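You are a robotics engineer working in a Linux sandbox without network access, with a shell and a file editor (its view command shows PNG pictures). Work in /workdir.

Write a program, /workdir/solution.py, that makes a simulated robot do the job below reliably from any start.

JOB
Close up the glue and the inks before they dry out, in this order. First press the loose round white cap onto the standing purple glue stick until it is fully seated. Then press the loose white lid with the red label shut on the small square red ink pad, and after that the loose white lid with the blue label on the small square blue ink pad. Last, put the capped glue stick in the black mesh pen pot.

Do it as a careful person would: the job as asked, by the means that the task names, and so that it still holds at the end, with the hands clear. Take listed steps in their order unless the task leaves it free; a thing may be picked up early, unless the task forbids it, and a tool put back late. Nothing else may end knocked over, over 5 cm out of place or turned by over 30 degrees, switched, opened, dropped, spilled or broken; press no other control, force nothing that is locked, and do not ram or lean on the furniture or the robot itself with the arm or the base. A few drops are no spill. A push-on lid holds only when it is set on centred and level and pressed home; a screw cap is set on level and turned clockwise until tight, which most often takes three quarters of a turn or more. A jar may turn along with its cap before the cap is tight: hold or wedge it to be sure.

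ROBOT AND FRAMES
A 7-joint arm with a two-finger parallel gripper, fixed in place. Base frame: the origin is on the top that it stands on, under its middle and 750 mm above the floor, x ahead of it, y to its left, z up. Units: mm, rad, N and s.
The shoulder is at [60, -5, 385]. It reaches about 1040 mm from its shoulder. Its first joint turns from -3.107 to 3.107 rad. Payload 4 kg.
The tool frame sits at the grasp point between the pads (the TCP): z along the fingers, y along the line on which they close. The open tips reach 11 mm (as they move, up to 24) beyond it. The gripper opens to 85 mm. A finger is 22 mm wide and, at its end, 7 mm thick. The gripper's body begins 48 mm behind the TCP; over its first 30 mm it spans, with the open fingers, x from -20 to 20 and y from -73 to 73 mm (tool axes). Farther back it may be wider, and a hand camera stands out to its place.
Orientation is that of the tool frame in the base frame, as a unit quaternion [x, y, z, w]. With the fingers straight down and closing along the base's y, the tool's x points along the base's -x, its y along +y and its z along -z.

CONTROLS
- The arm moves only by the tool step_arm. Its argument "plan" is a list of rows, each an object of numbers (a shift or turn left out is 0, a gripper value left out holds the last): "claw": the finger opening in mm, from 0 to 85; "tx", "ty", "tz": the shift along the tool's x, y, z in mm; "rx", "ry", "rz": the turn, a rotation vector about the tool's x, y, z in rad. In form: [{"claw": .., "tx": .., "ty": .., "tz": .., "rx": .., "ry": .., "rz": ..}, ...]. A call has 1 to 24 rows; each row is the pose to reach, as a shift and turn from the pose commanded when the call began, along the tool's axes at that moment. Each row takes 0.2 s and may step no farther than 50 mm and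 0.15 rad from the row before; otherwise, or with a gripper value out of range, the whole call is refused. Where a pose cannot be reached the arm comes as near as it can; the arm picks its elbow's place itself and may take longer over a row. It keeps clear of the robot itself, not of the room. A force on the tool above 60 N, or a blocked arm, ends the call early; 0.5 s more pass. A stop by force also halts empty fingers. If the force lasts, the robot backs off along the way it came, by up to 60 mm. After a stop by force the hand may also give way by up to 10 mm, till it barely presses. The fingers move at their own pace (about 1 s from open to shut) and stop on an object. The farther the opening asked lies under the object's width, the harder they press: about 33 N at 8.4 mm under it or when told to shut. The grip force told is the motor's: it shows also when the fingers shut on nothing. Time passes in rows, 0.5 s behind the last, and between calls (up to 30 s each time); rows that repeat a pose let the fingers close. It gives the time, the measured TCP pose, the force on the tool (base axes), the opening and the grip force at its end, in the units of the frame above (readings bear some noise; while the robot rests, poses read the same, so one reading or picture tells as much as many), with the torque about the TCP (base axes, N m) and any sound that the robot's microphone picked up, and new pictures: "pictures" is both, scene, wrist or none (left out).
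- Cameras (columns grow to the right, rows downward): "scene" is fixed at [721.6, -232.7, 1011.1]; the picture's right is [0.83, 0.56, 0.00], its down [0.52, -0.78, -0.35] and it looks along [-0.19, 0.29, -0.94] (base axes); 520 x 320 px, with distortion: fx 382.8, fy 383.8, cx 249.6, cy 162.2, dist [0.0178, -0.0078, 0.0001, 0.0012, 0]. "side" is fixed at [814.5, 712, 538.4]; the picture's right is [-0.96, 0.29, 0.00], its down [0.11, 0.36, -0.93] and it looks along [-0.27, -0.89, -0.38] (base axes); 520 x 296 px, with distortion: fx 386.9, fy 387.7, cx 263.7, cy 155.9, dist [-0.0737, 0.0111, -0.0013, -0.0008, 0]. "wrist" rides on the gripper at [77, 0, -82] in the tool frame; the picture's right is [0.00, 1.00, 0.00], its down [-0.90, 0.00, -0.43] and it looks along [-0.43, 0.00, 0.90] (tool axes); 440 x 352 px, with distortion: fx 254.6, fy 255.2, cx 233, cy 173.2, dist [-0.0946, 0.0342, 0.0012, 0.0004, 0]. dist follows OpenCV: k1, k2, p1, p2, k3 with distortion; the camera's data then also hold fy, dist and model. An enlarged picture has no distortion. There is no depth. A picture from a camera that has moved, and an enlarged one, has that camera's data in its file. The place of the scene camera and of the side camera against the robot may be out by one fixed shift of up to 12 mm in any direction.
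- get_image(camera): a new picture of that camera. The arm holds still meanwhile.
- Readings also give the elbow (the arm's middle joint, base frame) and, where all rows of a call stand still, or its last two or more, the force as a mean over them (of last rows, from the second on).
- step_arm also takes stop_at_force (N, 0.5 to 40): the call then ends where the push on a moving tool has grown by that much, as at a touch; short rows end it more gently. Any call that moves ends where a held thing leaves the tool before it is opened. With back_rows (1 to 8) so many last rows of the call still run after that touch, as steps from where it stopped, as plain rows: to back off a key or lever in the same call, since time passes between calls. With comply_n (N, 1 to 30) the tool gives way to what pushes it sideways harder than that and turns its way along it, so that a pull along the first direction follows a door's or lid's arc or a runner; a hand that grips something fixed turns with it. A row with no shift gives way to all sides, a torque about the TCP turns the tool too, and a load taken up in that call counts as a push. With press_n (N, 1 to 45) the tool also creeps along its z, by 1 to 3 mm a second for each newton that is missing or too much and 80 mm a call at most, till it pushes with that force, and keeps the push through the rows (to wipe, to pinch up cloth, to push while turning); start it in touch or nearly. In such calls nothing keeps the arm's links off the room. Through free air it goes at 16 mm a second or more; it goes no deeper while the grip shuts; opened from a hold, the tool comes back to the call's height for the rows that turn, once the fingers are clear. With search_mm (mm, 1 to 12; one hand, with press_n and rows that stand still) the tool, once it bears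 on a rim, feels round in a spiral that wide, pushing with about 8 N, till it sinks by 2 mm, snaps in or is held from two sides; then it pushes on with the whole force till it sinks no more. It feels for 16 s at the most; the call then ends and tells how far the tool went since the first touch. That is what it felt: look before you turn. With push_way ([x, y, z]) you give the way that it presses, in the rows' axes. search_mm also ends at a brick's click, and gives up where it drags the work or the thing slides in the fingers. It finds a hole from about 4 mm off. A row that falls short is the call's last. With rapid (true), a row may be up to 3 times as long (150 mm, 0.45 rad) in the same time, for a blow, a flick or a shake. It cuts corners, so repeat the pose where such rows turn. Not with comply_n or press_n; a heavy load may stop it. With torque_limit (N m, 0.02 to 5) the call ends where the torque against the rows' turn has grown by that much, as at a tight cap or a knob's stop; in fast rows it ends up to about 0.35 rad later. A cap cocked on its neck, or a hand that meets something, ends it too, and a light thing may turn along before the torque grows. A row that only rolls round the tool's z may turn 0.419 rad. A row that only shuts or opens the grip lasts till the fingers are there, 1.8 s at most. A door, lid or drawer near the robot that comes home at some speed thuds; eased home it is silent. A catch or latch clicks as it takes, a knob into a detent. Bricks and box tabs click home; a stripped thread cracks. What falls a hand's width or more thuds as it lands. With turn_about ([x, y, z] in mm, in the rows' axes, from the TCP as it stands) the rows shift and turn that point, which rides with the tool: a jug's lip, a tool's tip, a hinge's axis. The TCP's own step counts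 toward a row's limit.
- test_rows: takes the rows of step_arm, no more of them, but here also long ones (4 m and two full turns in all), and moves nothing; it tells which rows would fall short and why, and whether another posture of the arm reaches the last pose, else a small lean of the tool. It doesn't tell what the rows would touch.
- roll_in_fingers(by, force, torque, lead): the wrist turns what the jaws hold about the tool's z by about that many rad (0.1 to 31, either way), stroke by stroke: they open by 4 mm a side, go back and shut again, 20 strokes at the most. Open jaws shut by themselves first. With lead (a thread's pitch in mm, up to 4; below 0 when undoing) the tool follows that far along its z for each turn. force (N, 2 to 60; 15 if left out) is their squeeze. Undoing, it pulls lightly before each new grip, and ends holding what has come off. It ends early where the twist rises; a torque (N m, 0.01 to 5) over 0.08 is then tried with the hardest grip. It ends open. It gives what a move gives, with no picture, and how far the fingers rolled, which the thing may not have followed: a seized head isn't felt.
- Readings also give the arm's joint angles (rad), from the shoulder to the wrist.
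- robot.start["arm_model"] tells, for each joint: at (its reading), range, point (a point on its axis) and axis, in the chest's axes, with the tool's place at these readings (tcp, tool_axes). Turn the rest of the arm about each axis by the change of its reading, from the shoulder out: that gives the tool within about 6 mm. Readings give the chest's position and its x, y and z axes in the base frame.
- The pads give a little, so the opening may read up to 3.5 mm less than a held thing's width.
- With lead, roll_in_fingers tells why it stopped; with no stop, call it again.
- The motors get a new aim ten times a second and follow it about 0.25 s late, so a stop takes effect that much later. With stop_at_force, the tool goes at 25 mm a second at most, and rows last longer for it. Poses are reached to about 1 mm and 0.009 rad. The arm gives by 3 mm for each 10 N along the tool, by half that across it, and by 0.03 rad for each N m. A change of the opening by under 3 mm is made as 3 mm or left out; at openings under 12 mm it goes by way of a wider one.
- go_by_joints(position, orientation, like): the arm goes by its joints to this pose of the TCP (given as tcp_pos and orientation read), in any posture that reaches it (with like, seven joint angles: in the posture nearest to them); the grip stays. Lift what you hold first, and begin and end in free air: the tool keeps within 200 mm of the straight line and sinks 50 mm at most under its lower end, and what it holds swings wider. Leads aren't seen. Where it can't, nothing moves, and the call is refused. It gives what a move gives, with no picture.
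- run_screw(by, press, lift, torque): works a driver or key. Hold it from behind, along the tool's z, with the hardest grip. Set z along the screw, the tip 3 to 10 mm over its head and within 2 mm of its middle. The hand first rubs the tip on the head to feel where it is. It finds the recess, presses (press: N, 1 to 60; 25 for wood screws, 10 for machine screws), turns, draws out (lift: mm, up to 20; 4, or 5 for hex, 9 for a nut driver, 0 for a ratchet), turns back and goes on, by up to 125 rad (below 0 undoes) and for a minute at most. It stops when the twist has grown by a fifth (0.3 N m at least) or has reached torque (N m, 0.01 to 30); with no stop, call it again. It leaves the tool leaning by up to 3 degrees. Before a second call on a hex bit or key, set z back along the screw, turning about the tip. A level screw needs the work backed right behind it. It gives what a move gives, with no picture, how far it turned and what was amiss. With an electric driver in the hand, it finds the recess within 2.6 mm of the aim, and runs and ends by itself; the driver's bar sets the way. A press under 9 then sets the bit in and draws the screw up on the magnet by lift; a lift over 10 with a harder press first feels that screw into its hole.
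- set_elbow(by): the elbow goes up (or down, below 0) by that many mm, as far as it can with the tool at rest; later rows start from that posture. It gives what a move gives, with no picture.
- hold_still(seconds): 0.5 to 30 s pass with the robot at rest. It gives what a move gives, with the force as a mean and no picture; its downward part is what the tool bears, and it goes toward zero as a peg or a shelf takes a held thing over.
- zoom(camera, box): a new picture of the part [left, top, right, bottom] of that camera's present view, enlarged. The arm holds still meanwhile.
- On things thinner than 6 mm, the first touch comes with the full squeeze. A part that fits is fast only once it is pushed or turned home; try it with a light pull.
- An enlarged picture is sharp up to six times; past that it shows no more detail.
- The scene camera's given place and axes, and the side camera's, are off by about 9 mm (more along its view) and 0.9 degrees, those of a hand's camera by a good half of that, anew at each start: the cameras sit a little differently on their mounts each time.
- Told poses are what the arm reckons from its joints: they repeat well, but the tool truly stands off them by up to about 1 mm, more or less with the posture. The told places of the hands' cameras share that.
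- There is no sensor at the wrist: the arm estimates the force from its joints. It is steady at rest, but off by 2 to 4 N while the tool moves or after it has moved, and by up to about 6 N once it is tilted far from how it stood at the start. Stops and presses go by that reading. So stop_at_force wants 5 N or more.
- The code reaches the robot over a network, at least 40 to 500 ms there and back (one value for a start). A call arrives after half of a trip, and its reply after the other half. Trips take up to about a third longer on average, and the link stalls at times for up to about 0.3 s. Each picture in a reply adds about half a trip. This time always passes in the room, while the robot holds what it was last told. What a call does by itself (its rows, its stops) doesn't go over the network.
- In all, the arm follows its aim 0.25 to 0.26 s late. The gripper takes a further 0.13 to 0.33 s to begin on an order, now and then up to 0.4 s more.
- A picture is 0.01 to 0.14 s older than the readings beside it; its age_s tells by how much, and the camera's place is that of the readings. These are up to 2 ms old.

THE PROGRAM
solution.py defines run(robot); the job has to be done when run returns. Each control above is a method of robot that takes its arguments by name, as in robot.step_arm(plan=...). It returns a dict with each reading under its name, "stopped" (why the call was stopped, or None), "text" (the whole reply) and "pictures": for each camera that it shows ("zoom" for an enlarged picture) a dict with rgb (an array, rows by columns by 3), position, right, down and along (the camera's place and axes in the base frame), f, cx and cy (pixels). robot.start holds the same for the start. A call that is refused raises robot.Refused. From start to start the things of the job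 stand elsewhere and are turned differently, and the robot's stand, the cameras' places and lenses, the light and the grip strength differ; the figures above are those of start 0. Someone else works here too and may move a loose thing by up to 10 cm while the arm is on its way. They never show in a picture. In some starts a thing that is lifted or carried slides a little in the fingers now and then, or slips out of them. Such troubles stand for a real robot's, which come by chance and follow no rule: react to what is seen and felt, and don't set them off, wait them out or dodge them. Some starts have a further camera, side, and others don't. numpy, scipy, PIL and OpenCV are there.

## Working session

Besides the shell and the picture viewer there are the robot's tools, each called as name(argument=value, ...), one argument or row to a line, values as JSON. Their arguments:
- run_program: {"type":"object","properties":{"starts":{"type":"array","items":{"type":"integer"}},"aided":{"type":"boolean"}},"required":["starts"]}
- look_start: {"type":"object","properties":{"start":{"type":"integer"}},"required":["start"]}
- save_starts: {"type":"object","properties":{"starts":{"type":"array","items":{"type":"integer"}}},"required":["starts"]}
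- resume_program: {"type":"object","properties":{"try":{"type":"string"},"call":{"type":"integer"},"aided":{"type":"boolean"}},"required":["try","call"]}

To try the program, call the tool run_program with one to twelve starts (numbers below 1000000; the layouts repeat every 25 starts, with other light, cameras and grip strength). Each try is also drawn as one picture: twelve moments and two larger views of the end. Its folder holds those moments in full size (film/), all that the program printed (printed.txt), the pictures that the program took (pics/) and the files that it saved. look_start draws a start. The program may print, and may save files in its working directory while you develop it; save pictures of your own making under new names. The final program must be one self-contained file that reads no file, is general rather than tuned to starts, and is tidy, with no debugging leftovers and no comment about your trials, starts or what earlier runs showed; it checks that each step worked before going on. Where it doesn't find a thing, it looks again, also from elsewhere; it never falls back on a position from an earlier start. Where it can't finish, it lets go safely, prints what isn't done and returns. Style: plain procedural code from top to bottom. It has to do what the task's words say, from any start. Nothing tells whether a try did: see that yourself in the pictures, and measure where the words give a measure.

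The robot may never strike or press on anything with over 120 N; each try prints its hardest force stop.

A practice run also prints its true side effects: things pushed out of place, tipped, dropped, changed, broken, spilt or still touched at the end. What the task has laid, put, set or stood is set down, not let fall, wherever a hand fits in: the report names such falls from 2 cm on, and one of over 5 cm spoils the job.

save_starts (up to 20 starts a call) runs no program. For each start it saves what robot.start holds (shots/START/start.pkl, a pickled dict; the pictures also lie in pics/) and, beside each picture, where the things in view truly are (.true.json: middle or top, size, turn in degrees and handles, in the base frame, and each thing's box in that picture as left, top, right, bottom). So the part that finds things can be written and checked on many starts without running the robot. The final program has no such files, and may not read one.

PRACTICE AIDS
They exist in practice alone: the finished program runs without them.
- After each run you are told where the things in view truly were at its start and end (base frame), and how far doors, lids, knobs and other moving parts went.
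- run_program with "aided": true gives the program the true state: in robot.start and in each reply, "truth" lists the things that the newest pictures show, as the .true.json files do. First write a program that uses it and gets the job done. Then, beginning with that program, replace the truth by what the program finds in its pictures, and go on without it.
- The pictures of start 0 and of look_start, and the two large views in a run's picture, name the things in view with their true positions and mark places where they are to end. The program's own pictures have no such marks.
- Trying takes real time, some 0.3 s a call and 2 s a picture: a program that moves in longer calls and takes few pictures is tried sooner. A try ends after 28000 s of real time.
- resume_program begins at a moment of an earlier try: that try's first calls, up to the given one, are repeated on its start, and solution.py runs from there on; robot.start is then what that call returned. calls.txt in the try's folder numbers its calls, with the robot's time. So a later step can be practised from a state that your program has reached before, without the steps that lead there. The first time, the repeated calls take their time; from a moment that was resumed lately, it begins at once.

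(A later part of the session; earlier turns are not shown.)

```bash
cd /workdir && ls && cat build.sh && cat src/a_head.py src/b_vision.py
```

```text
H.pkl
H2.pkl
ba.py
ba2.py
build.sh
devlib.py
exp.py
fing.py
m.png
m_scene0.png
m_scene1.png
m_side0.png
m_side1.png
m_wrist0.png
m_wrist1.png
mont.py
pics
runs
shots
show_truth.py
solution.py
src
start0
t_scene.py
v1.py
v2.py
v3.py
v4.py
v5.py
v6.py
cat src/a_head.py src/b_vision.py src/c_motion.py src/d_look.py src/e_task.py "$@" > solution.py
python3 -c "import ast;ast.parse(open('solution.py').read())"
"""Cap the glue stick, shut the red and the blue ink pad, and put the stick in the pen pot.

The fixed cameras tell roughly where things are. The hand camera, calibrated on the fingers,
then fits a model of each thing to the edges in its picture, on the table and in the grip.
Poses are 4 x 4 matrices in the base frame; lengths are in mm, forces in N.
"""
from types import SimpleNamespace

import cv2
import numpy as np
from scipy.ndimage import maximum_filter, maximum_filter1d
from scipy.spatial.distance import cdist
from scipy.spatial.transform import Rotation

UP = np.array([0.0, 0.0, 1.0])

# A shape is a stack of rounded squares (half width, corner radius, height) over its foot.
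LID = [(25, 8.1, 0), (25, 8.1, 10.5), (23.5, 6.6, 12)]
PAD = [(25, 8.1, 1.2), (25, 8.1, 11), (24.45, 7.5, 12), (21.05, 4.6, 12), (20.55, 4.6, 15.3),
       (18, 3.1, 15.3), (18, 3.1, 18.95), (17, 2.2, 20)]
CAP = [(r, r, z) for r, z in [(12.48, 0), (12.48, 28), (11.46, 29)]]
BARREL = [(r, r, z) for r, z in [(12, 0), (12, 9.6), (12.43, 9.6), (12.43, 68)]]
STICK = BARREL + [(r, r, z) for r, z in [(9.74, 68), (9.74, 81.9), (8.37, 81.9), (8.2, 86.9)]]
CAPPED = BARREL + [(r, r, 68 + z) for _, r, z in CAP[1:]]
POT = [(r, r, z) for r, z in [(39.5, 0), (40, 97), (37.5, 97.5)]]
LABEL = [(-18.95, -18.95, 12.17), (18.95, -18.95, 12.17), (18.95, -2.27, 12.17), (-18.95, -2.27, 12.17)]

# name: (shape, colour that marks it, middle of that colour, its size, turn after which it looks the same)
THINGS = {
    "cap": (CAP, "bright", (0, 0, 29), 23, None),
    "stick": (STICK, "purple", (0, 0, 55), 28, None),
    "capped stick": (CAPPED, "purple", (0, 0, 45), 28, None),
    "red lid": (LID, "red", (0, -10.6, 12), 26, 360),
    "blue lid": (LID, "blue", (0, -10.6, 12), 26, 360),
    "red pad": (PAD, "red", (0, 0, 12), 50, 90),
    "blue pad": (PAD, "blue", (0, 0, 12), 50, 90),
    "pot": (POT, "dark", (0, 0, 30), 80, None),
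}


# ---------------------------------------------------------------- poses

def pose(position, axes=np.eye(3)):
    result = np.eye(4)
    result[:3, :3], result[:3, 3] = axes, position
    return result


def shift(x=0.0, y=0.0, z=0.0):
    return pose([x, y, z])


def turn(x=0.0, y=0.0, z=0.0):
    return pose([0, 0, 0], cv2.Rodrigues(np.array([x, y, z], float))[0])


def inverse(frame):
    return pose(-frame[:3, :3].T @ frame[:3, 3], frame[:3, :3].T)


def carry_points(frame, points):
    return np.asarray(points, float) @ frame[:3, :3].T + frame[:3, 3]


def nudged(frame, step, pivot):
    """The frame shifted by step[:3] and turned by step[3:] about a point, along the base's axes."""
    return shift(*(pivot + step[:3])) @ turn(*step[3:]) @ shift(*-pivot) @ frame


def rotation_vector(frame):
    return Rotation.from_matrix(frame[:3, :3]).as_rotvec()


def unit(vectors):
    return vectors / np.maximum(np.linalg.norm(vectors, axis=-1, keepdims=True), 1e-9)


def ramp(value, low, high):
    return np.clip((value - low) / (high - low), 0, 1)


def apart(a, b):
    """Distance between two poses over the table."""
    return np.linalg.norm(a[:2, 3] - b[:2, 3])


# ---------------------------------------------------------------- pictures

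def camera_pose(picture):
    u, _, v = np.linalg.svd(np.column_stack([picture["right"], picture["down"], picture["along"]]))
    return pose(picture["position"], u @ v)


def make_view(picture, camera):
    """A picture with its camera, and how well each pixel fits each colour."""
    rgb = cv2.GaussianBlur(np.asarray(picture["rgb"], np.float32), (0, 0), 0.7)
    lit = rgb[::3, ::3].reshape(-1, 3)
    plain = lit[(lit.min(1) > 0.72 * lit.max(1)) & (lit.max(1) > 0.45 * np.percentile(lit, 80))]
    grey = np.median(plain if len(plain) > 50 else lit, axis=0)
    r, g, b = np.moveaxis(np.log((rgb + 8) / (grey + 8)), 2, 0)
    light = (r + g + b) / 3
    tint = np.maximum(np.maximum(r, g), b) - np.minimum(np.minimum(r, g), b)
    colours = {
        "red": ramp(r - np.maximum(g, b), 0.15, 0.7) * ramp(g - b, 0.35, 0.15),
        "blue": ramp(b - r, 0.2, 0.7) * ramp(g - r, 0.03, 0.2) * ramp(b - g, 0.08, 0.25),
        "purple": ramp(b - g, 0.06, 0.28) * ramp(g - r, 0.12, 0.0) * ramp(b - r, -0.02, 0.08),
        "pale": ramp(tint, 0.32, 0.18) * ramp(light, -1.0, -0.6),
        "dark": ramp(light, -0.25, -0.65) * ramp(tint, 0.35, 0.2),
        "bright": light - tint,
    }
    return SimpleNamespace(rgb=rgb, colours=colours, camera=camera, free=np.ones(light.shape, np.float32),
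                           focal=np.array([picture["f"], picture.get("fy", picture["f"])]),
                           centre=np.array([picture["cx"], picture["cy"]]),
                           lens=picture.get("dist", np.zeros(5)))


def project(view, points):
    local = carry_points(inverse(view.camera), points)
    depth = np.maximum(local[..., 2], 1.0)
    x, y = local[..., 0] / depth, local[..., 1] / depth
    k1, k2, p1, p2, k3 = view.lens
    rr = np.minimum(x * x + y * y, 2.0)
    k = 1 + rr * (k1 + rr * (k2 + rr * k3))
    bent = [x * k + 2 * p1 * x * y + p2 * (rr + 2 * x * x), y * k + p1 * (rr + 2 * y * y) + 2 * p2 * x * y]
    return np.clip(np.stack(bent, -1) * view.focal + view.centre, -5000, 5000)


def pixels_per_mm(view, point):
    return view.focal[0] / max(carry_points(inverse(view.camera), point)[2], 20.0)


def sample(image, pixels, border=cv2.BORDER_REPLICATE):
    pixels = np.asarray(pixels, np.float32)
    grid = pixels if pixels.ndim == 3 else pixels[None]
    values = cv2.remap(image, grid[..., 0], grid[..., 1], cv2.INTER_LINEAR, borderMode=border)
    return values if pixels.ndim == 3 else values[0]


def in_sight(view, pixels):
    return sample(view.free, pixels, cv2.BORDER_CONSTANT) > 0.9


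def hide(view, points):
    """Leave out of the view what lies behind the hull of these points."""
    cv2.fillConvexPoly(view.free, cv2.convexHull(np.rint(project(view, points)).astype(np.int32)), 0.0)


# ---------------------------------------------------------------- models

def ring(half, radius, height):
    """Points round one level of a shape, and their outward directions."""
    if half - radius < 0.01:
        angles = np.arange(48) * np.pi / 24
        corners = np.zeros((48, 2))
    else:
        angles = np.concatenate([np.radians([0] * 10 + [22.5, 45, 67.5]) + k * np.pi / 2 for k in range(4)])
        side = np.column_stack([np.ones(13), np.r_[np.linspace(-0.9, 0.9, 10), 1, 1, 1]])
        corners = np.vstack([side, side[:, ::-1] * [-1, 1], -side, side[:, ::-1] * [1, -1]])
    outward = np.column_stack([np.cos(angles), np.sin(angles), 0 * angles])
    return np.column_stack([corners * (half - radius), height + 0 * angles]) + radius * outward, outward


def all_rings(shape):
    return np.vstack([ring(*level)[0] for level in shape])


def unhidden(shape, points, eye):
    """Which points of a shape the shape itself does not hide from the eye."""
    half, radius, height = np.array(shape, float).T
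    height = height + 1e-4 * np.arange(len(height))
    steps = np.array([0.4, 0.8, 1.5, 2.5, 4, 6, 9, 13, 18, 24, 32, 42, 55, 70])
    probes = points[:, None] + unit(eye - points)[:, None] * steps[:, None]
    z = probes[..., 2]
    corner = np.interp(z, height, radius)
    beyond = np.maximum(np.abs(probes[..., :2]) - (np.interp(z, height, half) - corner)[..., None], 0)
    solid = (np.linalg.norm(beyond, axis=-1) < corner - 0.05) & (z > height[0] + 0.05) & (z < height[-1] - 0.05)
    return ~solid.any(1)


def line(start, end, count):
    return np.linspace(start, end, count), np.tile(unit(np.subtract(end, start)), (count, 1))


def outline(name, frame, view):
    """Points on the edges of a thing that the camera sees, and the edges' directions."""
    shape = THINGS[name][0]
    eye = carry_points(inverse(frame), view.camera[:3, 3])
    edges = [(points, np.cross(UP, outward)) for points, outward in (ring(*level) for level in shape)]
    for (half, radius, low), (_, _, high) in zip(shape, shape[1:]):
        distance = np.hypot(*eye[:2])
        if half == radius and high - low > 5 and distance > radius + 3:
            for side in (-1, 1):
                angle = np.arctan2(eye[1], eye[0]) + side * np.arccos(radius / distance)
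                x, y = radius * np.cos(angle), radius * np.sin(angle)
                edges.append(line((x, y, low + 1), (x, y, high - 1), int(np.clip((high - low) / 2, 6, 20))))
    if shape is LID:
        edges += [[part[1:-1] for part in line(a, b, 16)] for a, b in zip(LABEL, LABEL[1:] + LABEL[:1])]
    points, directions = (np.vstack(parts) for parts in zip(*edges))
    seen = unhidden(shape, points, eye)
    return carry_points(frame, points[seen]), directions[seen] @ frame[:3, :3].T


def painted(name):
    """Patches of a thing's surface as (colour, points)."""
    shape, colour = THINGS[name][:2]

    def rings(*levels):
        return np.vstack([ring(*level)[0][::2] for level in levels])

    def round_rings(*levels):
        return rings(*[(r, r, z) for r, z in levels])

    if shape is LID:
        label = [(x, y, 12.2) for x in np.linspace(-17, 17, 9) for y in (-17, -15.5, -10.6, -5.7, -4.2)]
        return [(colour, np.array(label)), ("pale", rings((21.5, 5, 12.2), (25, 8.1, 6)))]
    if shape is PAD:
        return [(colour, rings((8, 2, 20), (15, 2, 20), (23, 6, 12), (25, 8.1, 7)))]
    if shape is CAP:
        return [("pale", round_rings((4, 29), (9, 29), (12.5, 7), (12.5, 21), (9, 0)))]
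    if shape is POT:
        return [(colour, round_rings((38.8, 97.5), (39.6, 4)))]
    barrel = round_rings((12.5, 16), (12.5, 28), (12.5, 40), (12.5, 52), (12.5, 64))
    if shape is STICK:
        return [(colour, np.vstack([barrel, round_rings((11.2, 68), (9.8, 75))])), ("pale", round_rings((5, 87)))]
    return [(colour, barrel), ("pale", round_rings((6, 97), (12.5, 74), (12.5, 80), (12.5, 90)))]


# ---------------------------------------------------------------- fitting

def edge_profiles(view, points, directions, pivot, reach):
    """Edge strength across each model edge, and how a small motion moves the model across it."""
    pixels = project(view, points)
    seen = in_sight(view, pixels)
    if seen.sum() < 20:
        return None
    points, pixels = points[seen], pixels[seen]
    along = unit(project(view, points + 0.1 * directions[seen]) - pixels)
    across = along[:, ::-1] * [-1, 1]
    slide = np.column_stack([((project(view, points + 0.1 * axis) - pixels) * across).sum(1) * 10
                             for axis in np.eye(3)])
    offsets = np.arange(-np.ceil(reach) - 1, np.ceil(reach) + 1.1, 0.5)
    centres = pixels[:, None] + across[:, None] * offsets[:, None]
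    spread = min(3.0, 1.2 * pixels_per_mm(view, pivot))
    colours = sum(sample(view.rgb, centres + t * along[:, None]) for t in np.linspace(-spread, spread, 5)) / 5
    strength = np.linalg.norm(np.gradient(colours, 0.5, axis=1), axis=2)
    return offsets, strength, np.hstack([slide, np.cross(points - pivot, slide)])


def credit(strength):
    return strength ** 2 / (strength ** 2 + 12)


def best_shift(view, edges, pivot, ways, span):
    """The shift along the given ways, up to span, that lays the model's edges best on the picture's."""
    scale = pixels_per_mm(view, pivot)
    found = edge_profiles(view, *edges, pivot, 2 * span * scale + 2)
    if found is None:
        return np.zeros(3), 0.0
    offsets, strength, motion = found
    strength = credit(strength) + 0.15 * np.log1p(strength / 4)
    grid = np.stack(np.meshgrid(*[np.linspace(-1, 1, 17 if len(ways) == 2 else 13)] * len(ways)), -1)
    grid = grid.reshape(-1, len(ways)) @ ways
    best = np.zeros(3)
    for size in (span, span / 4, span / 12):
        widened = maximum_filter1d(strength, 1 + 2 * int(size / 8 * scale), axis=1)
        shifts = best + size * grid
        columns = np.clip(np.rint((shifts @ motion[:, :3].T - offsets[0]) * 2), 0, len(offsets) - 1).astype(int)
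        scores = widened[np.arange(len(widened)), columns].mean(1)
        best = shifts[scores.argmax()]
    return best, scores.max()


def refine(views, edges_at, frame, pivot, leeway):
    """Pull a model onto the nearest edges; leeway is the 6 x 6 covariance of its pose.

    Gives the pose and the share of the model's edges that the pictures bear out.
    """
    moved, support = np.zeros(6), 0.0
    stiffness = np.linalg.inv(leeway)
    for window in (0.7, 0.5, 0.35, 0.25, 0.2, 0.2):
        normal, pull, hits = stiffness.copy(), -stiffness @ moved, []
        for view in views:
            width = max(1.0, window * pixels_per_mm(view, pivot))
            found = edge_profiles(view, *edges_at(nudged(frame, moved, pivot), view), pivot + moved[:3], 2 * width)
            if found is None:
                continue
            offsets, strength, motion = found
            rows = np.arange(len(strength))
            peaks = strength >= maximum_filter1d(strength, 3, axis=1)
            k = 1 + (np.sqrt(strength) * peaks * np.exp(-0.5 * (offsets / width) ** 2))[:, 1:-1].argmax(1)
            before, top, after = strength[rows, k - 1], strength[rows, k], strength[rows, k + 1]
            miss = offsets[k] + 0.25 * np.clip((before - after) / np.minimum(before - 2 * top + after, -1e-6), -1, 1)
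            weight = credit(top) * peaks[rows, k] / (1 + (1.6 * miss / width) ** 2)
            normal += motion.T @ (motion * weight[:, None])
            pull += motion.T @ (miss * weight)
            hits.append(credit(top) * peaks[rows, k] * (np.abs(miss) < width))
        if not hits:
            return frame, 0.0
        moved = moved + np.linalg.solve(normal, pull)
        support = np.concatenate(hits).mean()
    return nudged(frame, moved, pivot), support


def colour_match(name, frame, view):
    """How well the picture's colours on and round a thing fit it, from 0 to 1."""
    shape, colour = THINGS[name][:2]
    eye = carry_points(inverse(frame), view.camera[:3, 3])
    match, brightness = 1.0, []
    for paint, points in painted(name):
        points = points[unhidden(shape, points, eye)]
        if len(points) == 0:
            continue
        pixels = project(view, carry_points(frame, points))
        seen = in_sight(view, pixels)
        if seen.mean() < 0.4:
            return 0.0
        match *= sample(view.colours[paint], pixels[seen]).mean()
        brightness.append(np.percentile(sample(view.colours["bright"], pixels[seen]), 75))
    pixels = project(view, carry_points(frame, all_rings(shape)))
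    hull = pixels[cv2.convexHull(pixels.astype(np.float32), returnPoints=False)[:, 0]]
    hull = np.vstack([hull + t * (np.roll(hull, 1, 0) - hull) for t in (0, 0.33, 0.67)])
    around = hull + unit(hull - pixels.mean(0)) * (1.5 + 3 * pixels_per_mm(view, frame[:3, 3]))
    around = around[in_sight(view, around)]
    if len(around) == 0:
        return 0.0
    outside = sample(view.colours[colour], around)
    if colour == "bright":
        return match * (0.4 + 0.6 * ramp(brightness[0] - np.median(outside), 0.0, 0.15))
    return match * (1 - outside.mean())


def middle(name, frame):
    return carry_points(frame, [0, 0, THINGS[name][0][-1][2] / 2])


def fit(name, guesses, view, span, leeway, ways=np.eye(3)[:2]):
    """The pose near one of the guesses that explains the picture best, and its score."""
    tried = []
    for guess in guesses:
        step, score = best_shift(view, outline(name, guess, view), middle(name, guess), ways, span)
        tried.append((shift(*step) @ guess, score * (0.3 + colour_match(name, shift(*step) @ guess, view))))
    results = []
    for frame, _ in sorted(tried, key=lambda entry: -entry[1])[:3]:
        frame, support = refine([view], lambda at, seen: outline(name, at, seen), frame, middle(name, frame), leeway)
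        results.append((frame, support * colour_match(name, frame, view)))
    return max(results, key=lambda entry: entry[1])


def spots(name, view, around, radius):
    """Places within a radius where the thing's colour shows in about its size, best first."""
    _, colour, mark, size, _ = THINGS[name]
    step = size / 12
    ticks = np.arange(-radius - 2 * size, radius + 2 * size, step)
    places = np.stack([*np.meshgrid(around[0] + ticks, around[1] + ticks), np.full((len(ticks),) * 2, mark[2])], -1)
    pixels = project(view, places)
    seen = in_sight(view, pixels).astype(np.float32)
    flat = sample(view.colours[colour], pixels)

    def blurred(sigma):
        return cv2.GaussianBlur(flat * seen, (0, 0), sigma) / (cv2.GaussianBlur(seen, (0, 0), sigma) + 1e-3)

    response = blurred(3) - blurred(9)
    if colour == "bright":
        rim = [np.roll(blurred(1.5), (round(10 * np.cos(a)), round(10 * np.sin(a))), (0, 1))
               for a in np.arange(12) * np.pi / 6]
        response = np.minimum(2 * response, blurred(2.5) - np.sort(rim, axis=0)[-2])
    near = np.linalg.norm(places[..., :2] - around[:2], axis=-1) < radius
    peaks = (response == maximum_filter(response, 9)) & (response > 0.03) & near & (seen > 0)
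    return places[peaks][np.argsort(-response[peaks])[:25]]


def guesses_at(name, view, spot):
    """The likeliest poses of a thing whose colour shows at this spot, with their colour match."""
    _, _, mark, _, period = THINGS[name]
    frames = [shift(*spot) @ turn(z=yaw) @ shift(*-np.array(mark))
              for yaw in np.radians(np.arange(0, period or 1, 10))]
    matches = np.array([colour_match(name, frame, view) for frame in frames])
    return [frames[k] for k in np.argsort(-matches)[:6]], matches.max()


def resting_leeway(name):
    spin = 0.1 if THINGS[name][4] else 1e-4
    return np.diag(np.array([3, 3, 0.4, 0.002, 0.002, spin]) ** 2)


def recognise(name, view, around, radius):
    """Poses within a radius at which the picture may show the thing, with scores, best first."""
    found = []
    for rank, spot in enumerate(spots(name, view, around, radius)):
        guesses, match = guesses_at(name, view, spot)
        found.append((guesses, match / (1 + 0.15 * rank)))
    found = sorted(found, key=lambda entry: -entry[1])[:5]
    span = 8 + THINGS[name][3] / 5
    fits = [fit(name, guesses, view, span, resting_leeway(name)) for guesses, _ in found]
    return sorted(fits, key=lambda entry: -entry[1])
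```

```bash
cd /workdir && cat src/c_motion.py src/d_look.py
```

```text
# ---------------------------------------------------------------- the arm and the room

SHOULDER = np.array([60.0, 0.0, 385.0])
UPPER_ARM, FOREARM, WRIST_TO_TCP = 420.8, 314.3, 309.5
BASE_PLATE = np.array([[-125.0, -160.0, 0.0], [135.0, 215.0, 105.0]])
COLUMNS = [(60, 0, 70), (-60, 160, 45)]
FINGERS_DOWN = pose([0, 0, 0], np.diag([1.0, -1.0, -1.0]))
TRAVEL_HEIGHT = 118


def bearing(point):
    return np.arctan2(point[1] - SHOULDER[1], point[0] - SHOULDER[0])


def hand_axes(heading, lean):
    """Fingers down with the camera toward the heading, then the fingers swung that way by the lean."""
    return turn(z=heading) @ FINGERS_DOWN @ turn(y=lean)


def fingertip(width):
    """How far the tips reach beyond the TCP at this opening."""
    return np.sqrt(57.15 ** 2 - (width / 2 - 5.6) ** 2) - 32.85


def hand_balls(width):
    """Balls (x, y, z, radius) that cover the hand in the tool frame; the first twelve are the fingers."""
    y, tip = width / 2, fingertip(width)
    finger = [(x, y + out, tip - back, radius) for x in (-5.5, 5.5)
              for out, back, radius in ((4, 5.5, 5.5), (7, 14, 6.5), (7, 27, 7))]
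    links = [(0, y + 12, tip - 48, 18), (0, y + 25, tip - 48, 13), (0, y / 2 + 38, -55, 16), (0, 56, -80, 17),
             (0, 15, -66, 21), (62, 25, -178, 30)]
    body = [(0, 0, -110, 42), (0, 0, -150, 43), (0, 0, -195, 47), (0, 0, -250, 50), (0, 0, -310, 58), (84, 0, -96, 33)]
    mirror = [1, -1, 1, 1]
    return np.vstack([finger, np.multiply(finger, mirror), links, np.multiply(links, mirror), body])


def skin(name):
    """Points all over the sides and the top of a thing."""
    shape = THINGS[name][0]
    half, radius, top = max(shape)[0], max(shape)[1], shape[-1][2]
    points = [ring(half, radius, z)[0][::1 if shape is POT else 3] for z in np.linspace(0, top, int(top / 12) + 2)]
    return np.vstack(points + ([] if shape is POT else [[(0, 0, top)]]))


def obstacles(job, *ignored):
    return np.vstack([np.full((1, 3), 1e4)] + [carry_points(frame, skin(name))
                                               for name, frame in job.places.items() if name not in ignored])


def clearance(tool, width, points):
    """The least gap between the hand and the points, the robot's base, and the table behind the fingers."""
    balls = hand_balls(width)
    centres, radii = carry_points(tool, balls[:, :3]), balls[:, 3]
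    gaps = [cdist(centres, points).min(1), np.linalg.norm(centres - np.clip(centres, *BASE_PLATE), axis=1)]
    gaps += [np.linalg.norm(centres[:, :2] - (x, y), axis=1) - radius for x, y, radius in COLUMNS]
    return min((np.min(gaps, axis=0) - radii).min(), (centres[12:, 2] - radii[12:]).min() - 8)


def swing_and_twist(tool):
    """The hand's lean and its roll, counted from fingers down with the camera away from the robot."""
    relative = inverse(hand_axes(bearing(tool[:3, 3]), 0)) @ tool
    lean = np.arccos(np.clip(relative[2, 2], -1, 1))
    swing = unit(np.cross(UP, relative[:3, 2])) * lean
    rest = inverse(turn(*swing)) @ relative
    return swing, np.arctan2(rest[1, 0], rest[0, 0])


def posture(tool):
    """Joint angles for a tool pose with the elbow up, and the wrist's distance from the shoulder."""
    wrist = tool[:3, 3] - WRIST_TO_TCP * tool[:3, 2] - SHOULDER
    stretch = np.linalg.norm(wrist)
    elbow = np.arccos(np.clip((stretch ** 2 - UPPER_ARM ** 2 - FOREARM ** 2) / (2 * UPPER_ARM * FOREARM), -1, 1))
    swing = np.arctan2(wrist[1], wrist[0])
    shoulder = (np.arctan2(np.hypot(*wrist[:2]), wrist[2])
                - np.arctan2(FOREARM * np.sin(elbow), UPPER_ARM + FOREARM * np.cos(elbow)))
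    hand = inverse(turn(z=swing) @ turn(y=shoulder + elbow)) @ tool @ turn(z=np.pi)
    side = 1 if hand[0, 2] > 0 else -1
    return [swing, shoulder, 0.0, elbow, -np.arctan2(side * hand[1, 2], side * hand[0, 2]),
            side * np.arccos(np.clip(hand[2, 2], -1, 1)), -np.arctan2(side * hand[2, 1], -side * hand[2, 0])], stretch


def strain(tool, width, points):
    """How awkward a tool pose is; infinite where it is out of reach or would collide."""
    stretch = np.linalg.norm(tool[:3, 3] - WRIST_TO_TCP * tool[:3, 2] - SHOULDER)
    if not 252 < stretch < 730:
        return np.inf
    swing, twist = swing_and_twist(tool)
    if abs(twist) > 2.5 or abs(posture(tool)[0][5]) > 1.95:
        return np.inf
    gap = clearance(tool, width, points)
    if gap < 2:
        return np.inf
    return (3 * np.linalg.norm(swing) + 0.4 * twist ** 2 + 4 * ramp(stretch, 700, 730) ** 2
            + 2 * ramp(stretch, 290, 252) + 8 * ramp(gap, 24, 2) ** 2)


# ---------------------------------------------------------------- moving

def note(job, reply):
    """Keep the readings of a reply."""
    job.tool = pose(reply["tcp_pos"], Rotation.from_quat(reply["orientation"]).as_matrix())
    job.width = reply["grip_width"]
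    job.force = np.array(reply["contact_force"], float)
    job.joints = reply["joint angles"]
    job.stopped = reply["stopped"]
    job.sounds += " ".join(row for row in reply["text"].splitlines() if row.startswith("heard"))


def step(job, poses, claw=None, **options):
    """One call of rows through these poses, taken as steps from where the tool is."""
    plan = []
    for tool in poses:
        relative = inverse(job.tool) @ tool
        row = dict(zip(("tx", "ty", "tz", "rx", "ry", "rz"), np.r_[relative[:3, 3], rotation_vector(relative)].tolist()))
        plan.append(row if claw is None else {**row, "claw": float(claw)})
    note(job, job.robot.step_arm(plan=plan, **options))


def set_fingers(job, width):
    note(job, job.robot.step_arm(plan=[{"claw": float(width)}]))


def route(start, goal, pace):
    """Poses from start to goal, round the robot's column and with the wrist clear of its stops."""
    ends = []
    for tool in (start, goal):
        swing, twist = swing_and_twist(tool)
        ends.append(np.r_[bearing(tool[:3, 3]), np.linalg.norm(tool[:2, 3] - SHOULDER[:2]), tool[2, 3], swing, twist])
    change = ends[1] - ends[0]
    length = np.linalg.norm([change[0] * max(ends[0][1], ends[1][1]), change[1], change[2]])
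    angle = np.linalg.norm(change[3:6]) + abs(change[6]) + abs(change[0])
    count = int(np.ceil(max(length / pace, angle / 0.14, 1)))
    return [shift(*SHOULDER[:2]) @ turn(z=way) @ shift(out, 0, z) @ FINGERS_DOWN @ turn(*swing) @ turn(z=twist)
            for way, out, z, *swing, twist in np.linspace(ends[0], ends[1], count + 1)[1:]]


def reached(job, goal, slack=4):
    miss = inverse(job.tool) @ goal
    return np.linalg.norm(miss[:3, 3]) < slack and np.linalg.norm(rotation_vector(miss)) < 0.04


def move(job, goals, claw=None):
    """Through free air by way of the goals. Tells whether the last one was reached."""
    pace = 30 if job.held else 45
    goals = list(goals)
    for _ in range(8):
        poses, start, done = [], job.tool, 0
        for goal in goals:
            poses, start = poses + route(start, goal, pace), goal
            done += len(poses) <= 24
        step(job, poses[:24], claw)
        if job.stopped or len(poses) <= 24:
            break
        goals = goals[done:]
    return reached(job, goals[-1])


def feel_way(job, goal, force=7):
    """Slowly in a straight line, stopping at a touch. Tells whether the goal was reached untouched."""
    count = int(np.clip(np.linalg.norm(goal[:3, 3] - job.tool[:3, 3]) / 4, 2, 24))
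    spin = rotation_vector(inverse(job.tool) @ goal)
    step(job, [pose(job.tool[:3, 3] + t * (goal[:3, 3] - job.tool[:3, 3]), (job.tool @ turn(*t * spin))[:3, :3])
               for t in np.linspace(0, 1, count + 1)[1:]], stop_at_force=force)
    return not job.stopped and reached(job, goal)


def raised(job, tool):
    """The pose lifted until the hand and its load pass over everything on the table."""
    balls = hand_balls(min(job.width, 85))
    lowest = (carry_points(tool, balls[:, :3])[:, 2] - balls[:, 3]).min()
    if job.held:
        lowest = min(lowest, carry_points(tool @ job.grip, skin(job.held))[:, 2].min())
    return shift(z=max(0.0, TRAVEL_HEIGHT - lowest)) @ tool


def travel(job, goal, claw=None):
    """Up, across and down to a pose. Tells whether it was reached."""
    start, above = raised(job, job.tool), raised(job, goal)
    if start[2, 3] > job.tool[2, 3] + 3 and not move(job, [start]):
        if job.stopped:
            return False
    if not move(job, [above], claw) or abs(job.joints[2]) > 1.3:
        if job.stopped:
            return False
        try:
            note(job, job.robot.go_by_joints(position=above[:3, 3].tolist(), like=[float(q) for q in posture(above)[0]],
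                                             orientation=Rotation.from_matrix(above[:3, :3]).as_quat().tolist()))
        except job.robot.Refused:
            pass
        if not reached(job, above):
            return False
    return reached(job, goal) or move(job, [goal])


# ---------------------------------------------------------------- looking

GOOD = {"cap": 0.55, "stick": 0.3, "capped stick": 0.3, "red lid": 0.33, "blue lid": 0.33,
        "red pad": 0.45, "blue pad": 0.45, "pot": 0.35}


def snap(job, camera, box=None):
    """A new view from a camera, enlarged if a box is given, without what the hand hides."""
    if box is None:
        picture = job.robot.get_image(camera=camera)["pictures"][camera]
    else:
        picture = job.robot.zoom(camera=camera, box=[int(value) for value in box])["pictures"]["zoom"]
    if camera != "wrist":
        return make_view(picture, camera_pose(picture))
    tool = camera_pose(picture) @ inverse(job.told_mount)
    view = make_view(picture, tool @ job.mount)
    view.tool = tool
    y, tip = job.width / 2, fingertip(job.width)
    for side in (-1, 1):
        for x, ys, zs in ((11.3, (y - 0.4, y + 7), (tip + 0.3, tip - 38)), (8, (y, y + 15), (tip - 5, tip - 38)),
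                          (19, (y + 2, y + 36), (tip - 33, tip - 62))):
            hide(view, carry_points(tool, [(a, side * b, c) for a in (-x, x) for b in ys for c in zs]))
    hide(view, carry_points(tool, [(a, b, c) for a in (-21, 21) for b in (-45, 45) for c in (-47, -62)]))
    return view


def hide_load(job, view):
    if job.held and hasattr(view, "tool"):
        hide(view, carry_points(view.tool @ job.grip, 1.06 * all_rings(THINGS[job.held][0]) - 0.5 * UP))
    return view


def zoom_on(job, camera, points, margin):
    """An enlarged view that holds the points with a margin in mm round them."""
    whole = job.lenses[camera]
    if camera == "wrist":
        whole.camera = job.tool @ job.mount
    size = np.array(whole.free.shape[::-1])
    pixels = project(whole, points)
    low, high = np.clip(pixels.min(0), 0, size), np.clip(pixels.max(0), 0, size)
    share = (high - low + 2 * margin * pixels_per_mm(whole, np.mean(points, axis=0))) / size
    half = size * np.clip(share.max(), 1 / 6, 0.98) / 2
    centre = np.clip((low + high) / 2, half, size - half)
    return snap(job, camera, np.r_[centre - half, centre + half])


def finger_edges(width):
    y, tip = width / 2 - 0.07, fingertip(width)
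    root = tip - 37.35
    edges = []
    for s in (-1, 1):
        edges += [line((10.95, s * (y + 1.57), root + 2), (10.95, s * (y + 1.57), tip - 7), 14),
                  line((10.95, s * (y + 6.58), root + 2), (10.95, s * (y + 6.58), tip - 7), 14),
                  line((10.95, s * (y + 2.3), root), (10.95, s * (y + 5.9), root), 8),
                  line((9.7, s * (y + 0.8), tip - 1.57), (9.7, s * (y + 5.8), tip - 1.57), 8),
                  line((-10.97, s * y, root + 2), (-10.97, s * y, tip - 8), 14),
                  line((-5, s * y, tip), (5, s * y, tip), 8)]
    return [np.vstack(parts) for parts in zip(*edges)]


def calibrate(job):
    """Find how the hand camera really sits, from the edges of the fingers at two openings."""
    views = []
    for width, sides in ((30, [(-1, 1)]), (85, [(-1,), (1,)])):
        set_fingers(job, width)
        note(job, job.robot.hold_still(seconds=0.5))
        edges = finger_edges(job.width)
        for side in sides:
            mine = np.isin(np.sign(edges[0][:, 1]), side)
            view = zoom_on(job, "wrist", carry_points(job.tool, edges[0][mine]), 10 if width == 30 else 4)
            view.camera, view.edges = job.mount, edges
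            view.free[:] = 1
            views.append(view)
        if width == 30:
            pivot, error = np.zeros(3), np.eye(4)
            for span in (16, 3):
                moved = carry_points(error, edges[0]), edges[1]
                error = shift(*best_shift(views[0], moved, pivot, job.mount[:3, :3].T, span)[0]) @ error
            job.mount = inverse(error) @ job.mount
            views[0].camera = job.mount
    leeway = np.diag(np.array([2, 2, 2, 0.008, 0.008, 0.008]) ** 2)
    error = np.eye(4)
    for _ in range(2):
        error, support = refine(views, lambda at, view: (carry_points(at, view.edges[0]), view.edges[1] @ at[:3, :3].T),
                                error, np.zeros(3), leeway)
    job.mount = inverse(error) @ job.mount
    print(f"hand camera: support {support:.2f}", job.mount[:3, 3].round(2))
    return support > 0.7


def measure(job, name, guess, camera="wrist", span=8):
    """Fit a thing that rests near the guess in an enlarged picture. Gives its pose, or None."""
    view = hide_load(job, zoom_on(job, camera, carry_points(guess, all_rings(THINGS[name][0])), span + 4))
    yaws = np.radians([0, -8, 8] if THINGS[name][4] else [0])
    frame, score = fit(name, [guess @ turn(z=yaw) for yaw in yaws], view, span, resting_leeway(name))
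    if score < GOOD[name] * 1.3:
        frame, score = max([(frame, score)] + recognise(name, view, guess[:2, 3], 30), key=lambda entry: entry[1])
    print(f"   measure {name} {camera} {score:.2f}", frame[:3, 3].round(2), np.degrees(rotation_vector(frame)).round(1))
    return frame if score > GOOD[name] else None


def measure_grip(job):
    """Find how the load sits in the fingers. Gives the view, or None if it is not seen there."""
    name = job.held
    view = zoom_on(job, "wrist", carry_points(job.tool @ job.grip, all_rings(THINGS[name][0])), 7)
    axes = view.tool[:3, :3]
    pinch = carry_points(view.tool, [0, 0, fingertip(job.width) - 8])
    spread = np.kron(np.eye(2), axes) @ np.diag([2, 0.3, 2, 0.004, 0.02, 0.01 if THINGS[name][4] else 0.004])
    guesses = [nudged(view.tool @ job.grip, np.r_[0, 0, 0, axes[:, 1] * pitch], pinch)
               for pitch in np.radians([0, -4, 4, -9, 9, -15, 15, -22, 22])]
    frame, score = fit(name, guesses, view, 9, spread @ spread.T, axes.T[::2])
    change = inverse(job.grip) @ inverse(view.tool) @ frame
    print(f"   grip {name} {score:.2f}", change[:3, 3].round(2), np.degrees(rotation_vector(change)).round(1), job.width)
    if score < GOOD[name] * 0.8:
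        return None
    job.grip = inverse(view.tool) @ frame
    return view


def viewpoint(job, point, distance=290):
    """A high tool pose from which the hand camera has the point well in view."""
    sight = job.mount @ turn(x=0.15)
    options = []
    for heading in bearing(point) + np.radians([0, -40, 40, -80, 80]):
        for lean in np.radians(np.arange(-30, 70, 5)):
            axes = hand_axes(heading, lean)
            camera = axes @ sight
            tool = raised(job, shift(*(point - distance * camera[:3, 2] - camera[:3, 3])) @ axes)
            options.append((strain(tool, 85, obstacles(job)[:1]), tool))
    cost, tool = min(options, key=lambda option: option[0])
    return tool if cost < np.inf else None


def visit(job, name, guess):
    """Look for a thing round the guess with the hand camera, and note where the tall things are."""
    tool = viewpoint(job, middle(name, guess))
    if tool is None or not travel(job, tool, None if job.held else 85):
        return False
    view = hide_load(job, snap(job, "wrist"))
    for other in ("stick", "capped stick", "pot"):
        if other in job.places and other not in (name, job.held):
            for frame, score in recognise(other, view, guess[:2, 3], 260)[:1]:
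                if score > 1.2 * GOOD[other]:
                    job.places[other] = frame
    for frame, score in recognise(name, view, guess[:2, 3], 170)[:2]:
        print(f"   wide {name} {score:.2f}", frame[:3, 3].round(1))
        frame = measure(job, name, frame) if score > 0.3 * GOOD[name] else None
        if frame is not None:
            job.places[name] = frame
            return True
    return False


def quarters(job, camera):
    width, height = job.lenses[camera].free.shape[::-1]
    return [hide_load(job, snap(job, camera, np.array([x, y, x + 0.56, y + 0.56]) * [width, height, width, height]))
            for x in (0, 0.44) for y in (0, 0.44)]


def survey(job, names):
    """Search the table for these things, with every camera and with the arm in several places."""
    missing = list(names)
    for way in (None, -0.8, 0.8, 0.0):
        if way is not None:
            lookout = shift(*SHOULDER[:2]) @ turn(z=way) @ shift(400, 0, 340) @ hand_axes(0, 0.7)
            travel(job, lookout, None if job.held else 85)
        for camera in job.lenses:
            if camera == "wrist" and way is None:
                continue
            views = quarters(job, camera)
            for name in list(missing):
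                found = [entry for view in views for entry in recognise(name, view, SHOULDER[:2], 1080)]
                tried = []
                for guess, score in sorted(found, key=lambda entry: -entry[1]):
                    if len(tried) == 3 or score < 0.3 * GOOD[name] or any(apart(guess, old) < 20 for old in tried):
                        continue
                    tried.append(guess)
                    print(f"   tile {name} {score:.2f}", guess[:3, 3].round(1))
                    frame = measure(job, name, guess, camera)
                    if frame is not None and visit_later(job, name, frame):
                        missing.remove(name)
                        break
            if not missing:
                return True
    return False


def visit_later(job, name, frame):
    job.places[name] = frame
    return True


def locate(job, name):
    """Find a thing's exact pose: first where it was last seen, then anywhere."""
    if name in job.places and visit(job, name, job.places[name]):
        return True
    return survey(job, [name]) and visit(job, name, job.places[name])
```

```bash
cd /workdir && cat src/e_task.py
```

```text
# ---------------------------------------------------------------- taking and setting down

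SEAT = {"stick": 68.0, "red pad": 12.0, "blue pad": 12.0, "pot": 4.0}
LEANS = np.radians(np.arange(-25, 66, 5))


def grasp_pose(place, heading, lean, width, foot, top):
    """The tool pose whose pads reach down to the foot height and are centred on a place below the top."""
    axes = hand_axes(heading, lean)
    x, z = np.meshgrid(np.linspace(-11, 11, 23), np.linspace(0, 37, 38))
    on_pad = np.hypot(np.maximum(np.abs(x) - 7.5, 0), np.maximum(3.5 - z, 0)) <= 3.5
    pad = carry_points(axes, np.column_stack([x[on_pad], 0 * x[on_pad], fingertip(width) - z[on_pad]]))
    height = foot - pad[:, 2].min()
    centre = pad[pad[:, 2] + height < top].mean(0)
    return shift(place[0] - centre[0], place[1] - centre[1], height) @ axes


def grasps(name, frame):
    """Ways to hold a thing where it rests, as (tool pose, opening, extra cost)."""
    z = frame[2, 3]
    if THINGS[name][0] is LID:
        yaw = np.arctan2(frame[1, 0], frame[0, 0])
        ways = [(yaw + k * np.pi / 4, 64 if k % 2 else 50, 5 * (k % 2), z + 2, z + 10.5) for k in range(8)]
    else:
        foot, top = (6, 28) if name == "cap" else (77, 96)
        ways = [(bearing(frame[:3, 3]) + k * np.pi / 12, 25, 0, z + foot, z + top) for k in range(-9, 10)]
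    return [(grasp_pose(frame[:3, 3], heading, lean, width, foot, top), width, extra)
            for heading, width, extra, foot, top in ways for lean in LEANS]


def seats(job, base):
    """The poses in which a thing is home on its base."""
    frame = job.places[base]
    if THINGS[base][0] is PAD:
        yaw = np.arctan2(frame[1, 0], frame[0, 0])
        return [shift(*frame[:3, 3]) @ turn(z=yaw + k * np.pi / 2) @ shift(z=SEAT[base]) for k in range(4)]
    return [shift(*frame[:3, 3]) @ turn(z=k * np.pi / 12) @ shift(z=SEAT[base]) for k in range(24)]


def best_seat(job, base, grip, width, points):
    """The seat that is easiest to reach with this grip, as (cost, seat)."""
    rise = 110 if base == "pot" else 35
    options = []
    for seat in seats(job, base):
        tool = seat @ inverse(grip)
        cost = strain(tool, width + 10, points)
        if cost < np.inf:
            cost += 0.3 * strain(shift(z=rise) @ tool, width, points)
        options.append((cost, seat))
    return min(options, key=lambda option: option[0])


def plan_grasp(job, name, base):
    """The grasp that suits both the place of a thing and its base, as (tool pose, opening), or None."""
    frame = job.places[name]
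    around, at_base = obstacles(job, name), obstacles(job, name, "" if base == "pot" else base)
    options = []
    for tool, width, extra in grasps(name, frame):
        cost = extra + strain(tool, width + 14, around)
        if cost < np.inf:
            cost += 0.3 * strain(tool @ shift(z=-45), width + 14, around)
            cost += 4 * sum(reached(SimpleNamespace(tool=tool), old, 8) for old in job.blocked)
            options.append((cost, tool, width))
    best = (np.inf, None)
    for cost, tool, width in sorted(options, key=lambda option: option[0]):
        if cost < best[0]:
            total = cost + best_seat(job, base, inverse(tool) @ frame, width, at_base)[0]
            best = min(best, (total, (tool, width)), key=lambda option: option[0])
    print("   plan", name, round(best[0], 2), best[1] and (swing_and_twist(best[1][0]), best[1][1]))
    return best[1]


def holding(job):
    if job.held and abs(job.width - job.held_width) > 5:
        print(f"The {job.held} has slipped out of the fingers.")
        job.places[job.held] = shift(*(job.tool @ job.grip)[:2, 3])
        job.held = None
    return job.held is not None


def take(job, name, base):
    """Pick a thing up so that it can be set on the base. Tells whether it is in the hand."""
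    plan = plan_grasp(job, name, base)
    if plan is None:
        return False
    tool, width = plan
    grip = inverse(tool) @ job.places[name]
    if not travel(job, tool @ shift(z=-45), width + 14):
        return False
    frame = measure(job, name, job.places[name])
    if frame is None:
        return False
    job.places[name] = frame
    tool = frame @ inverse(grip)
    if not (move(job, [tool @ shift(z=-36)]) and feel_way(job, tool)):
        job.blocked.append(tool)
        move(job, [job.tool @ shift(z=-40)])
        return False
    set_fingers(job, width - 9)
    if abs(job.width - width) > 4:
        set_fingers(job, width + 14)
        move(job, [job.tool @ shift(z=-40)])
        return False
    job.grip = inverse(job.tool) @ job.places.pop(name)
    job.grip[1, 3] = 0
    job.held, job.held_width = name, job.width
    move(job, [shift(z=25) @ job.tool])
    return holding(job)


def let_go(job):
    job.places[job.held] = job.tool @ job.grip
    job.held = None
    set_fingers(job, job.held_width + 10)
    move(job, [job.tool @ shift(z=-45)])


def line_up(job, goal, slack):
    """Bring the tool right onto the goal; the joints stick on small steps, so come at it afresh."""
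    for attempt in range(6):
        miss = goal[:3, 3] - job.tool[:3, 3]
        if np.hypot(*miss[:2]) < slack * (1 + 0.1 * attempt):
            return
        aim = shift(*miss * (1 if attempt == 0 else 0.7)) @ job.tool
        step(job, [shift(*(2 * unit(np.r_[-miss[:2], 0]) + 4 * UP)) @ aim] * 2 + [aim] * 2)
        print("   line up", (goal[:3, 3] - job.tool[:3, 3]).round(2))


def set_on(job, base):
    """Lower the load onto its base, centred and level, and let go. Tells whether it sits there."""
    name = job.held
    drop = THINGS[base][0][-1][2] - SEAT[base]
    for attempt in range(8):
        cost, seat = best_seat(job, base, job.grip, job.width, obstacles(job, "" if base == "pot" else base))
        if cost == np.inf:
            return False
        tool = seat @ inverse(job.grip)
        aside = unit(np.cross(tool[:3, 1], UP)) * -np.sign(np.cross(tool[:3, 1], UP) @ tool[:3, 0])
        aside *= THINGS[base][0][0][0] * (1.2 + 1.3 * np.sqrt(max(0, 1 - tool[2, 2] ** 2))) + 8
        look = shift(*aside + (drop + 14) * UP) @ tool
        arrived = travel(job, look) if attempt == 0 else move(job, [look])
        if not holding(job):
            return False
        frame = measure(job, base, job.places[base]) if arrived else None
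        if frame is None:
            if not locate(job, base) or not holding(job):
                return False
            travel(job, raised(job, job.tool))
            continue
        job.places[base] = frame
        seat = min(seats(job, base), key=lambda other: np.linalg.norm(other[:3, :3] - seat[:3, :3]))
        move(job, [shift(z=drop + 14) @ seat @ inverse(job.grip), shift(z=drop + 6) @ seat @ inverse(job.grip)])
        if not holding(job):
            return False
        view = measure_grip(job)
        goal = seat @ inverse(job.grip)
        if view is not None:
            goal = goal @ inverse(view.tool) @ job.tool
        move(job, [shift(z=drop + 9) @ goal, shift(z=drop + 3) @ goal])
        line_up(job, shift(z=drop + 3) @ goal, 0.35 if base == "stick" else 0.6)
        job.sounds = ""
        feel_way(job, shift(z=-drop - 7) @ job.tool, 8)
        left = job.tool[2, 3] - goal[2, 3]
        print("   lowered", (job.tool[:3, 3] - goal[:3, 3]).round(2), job.force, job.sounds, job.stopped)
        if not holding(job):
            return False
        if left < (4 if base == "pot" else 2.5):
            let_go(job)
            return True
        move(job, [shift(z=drop + 14 - left) @ job.tool])
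    return False


def press_home(job, name, base):
    """Press on the middle of a cap or lid with the shut fingers. Tells whether it took."""
    frame = measure(job, name, job.places[name], span=5)
    if frame is None:
        return False
    job.places[name] = frame
    top = carry_points(frame, THINGS[name][0][-1][2] * UP)
    points = obstacles(job, name, base)
    options = [grasp_pose(top, bearing(top) + heading, lean, 0, top[2], top[2] + 0.6)
               for heading in np.radians(np.arange(-90, 91, 15)) for lean in LEANS]
    tool = min(options, key=lambda option: strain(option, 0, points) + 0.3 * strain(shift(z=30) @ option, 0, points))
    if not travel(job, shift(z=10) @ tool, 0):
        return False
    line_up(job, shift(z=10) @ tool, 1.0)
    rest = job.force.copy()
    feel_way(job, shift(z=-15) @ job.tool, 6)
    touch, depth = job.tool.copy(), np.zeros(3)
    print("   touch", (touch[:3, 3] - tool[:3, 3]).round(2), job.force, job.sounds)
    for _ in range(14):
        push = np.r_[0.8 * (touch[:2, 3] - job.tool[:2, 3]), -3.0]
        step(job, [shift(*push) @ job.tool] * 2)
        depth += push
        print("   press", (job.tool[:3, 3] - touch[:3, 3]).round(2), (job.force - rest).round(1), job.sounds, job.stopped)
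        if job.stopped or job.force[2] - rest[2] > 46:
            break
    step(job, [shift(*-depth * t) @ job.tool for t in (0.33, 0.67, 1)] + [shift(*15 * UP - depth) @ job.tool])
    move(job, [job.tool @ shift(z=-35)], 60)
    frame = measure(job, name, frame, span=5)
    print("   sounds", job.sounds)
    return job.sounds.rfind("snap") > job.sounds.rfind("pop")


def put(job, name, base):
    for _ in range(4):
        if not (locate(job, base) and locate(job, name)):
            return False
        if take(job, name, base) and set_on(job, base):
            return base == "pot" or press_home(job, name, base)
        if job.held:
            return False
    return False


def run(robot):
    pictures = robot.start["pictures"]
    job = SimpleNamespace(robot=robot, places={}, held=None, sounds="", blocked=[])
    note(job, robot.start)
    job.lenses = {camera: make_view(pictures[camera], camera_pose(pictures[camera]))
                  for camera in ("scene", "side", "wrist") if camera in pictures}
    job.mount = job.told_mount = inverse(job.tool) @ camera_pose(pictures["wrist"])

    roll = job.joints[6]
    step(job, [job.tool @ turn(z=roll * t) for t in np.linspace(0, 1, 11)[1:]])
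    calibrate(job)
    survey(job, ["cap", "stick", "red lid", "red pad", "blue lid", "blue pad", "pot"])
    print("cap", put(job, "cap", "stick"))
    job.places.pop("cap", None)
    job.places["capped stick"] = job.places.pop("stick")
    print("red", put(job, "red lid", "red pad"))
    print("blue", put(job, "blue lid", "blue pad"))
    print("pot", put(job, "capped stick", "pot"))
    move(job, [raised(job, job.tool)])
```

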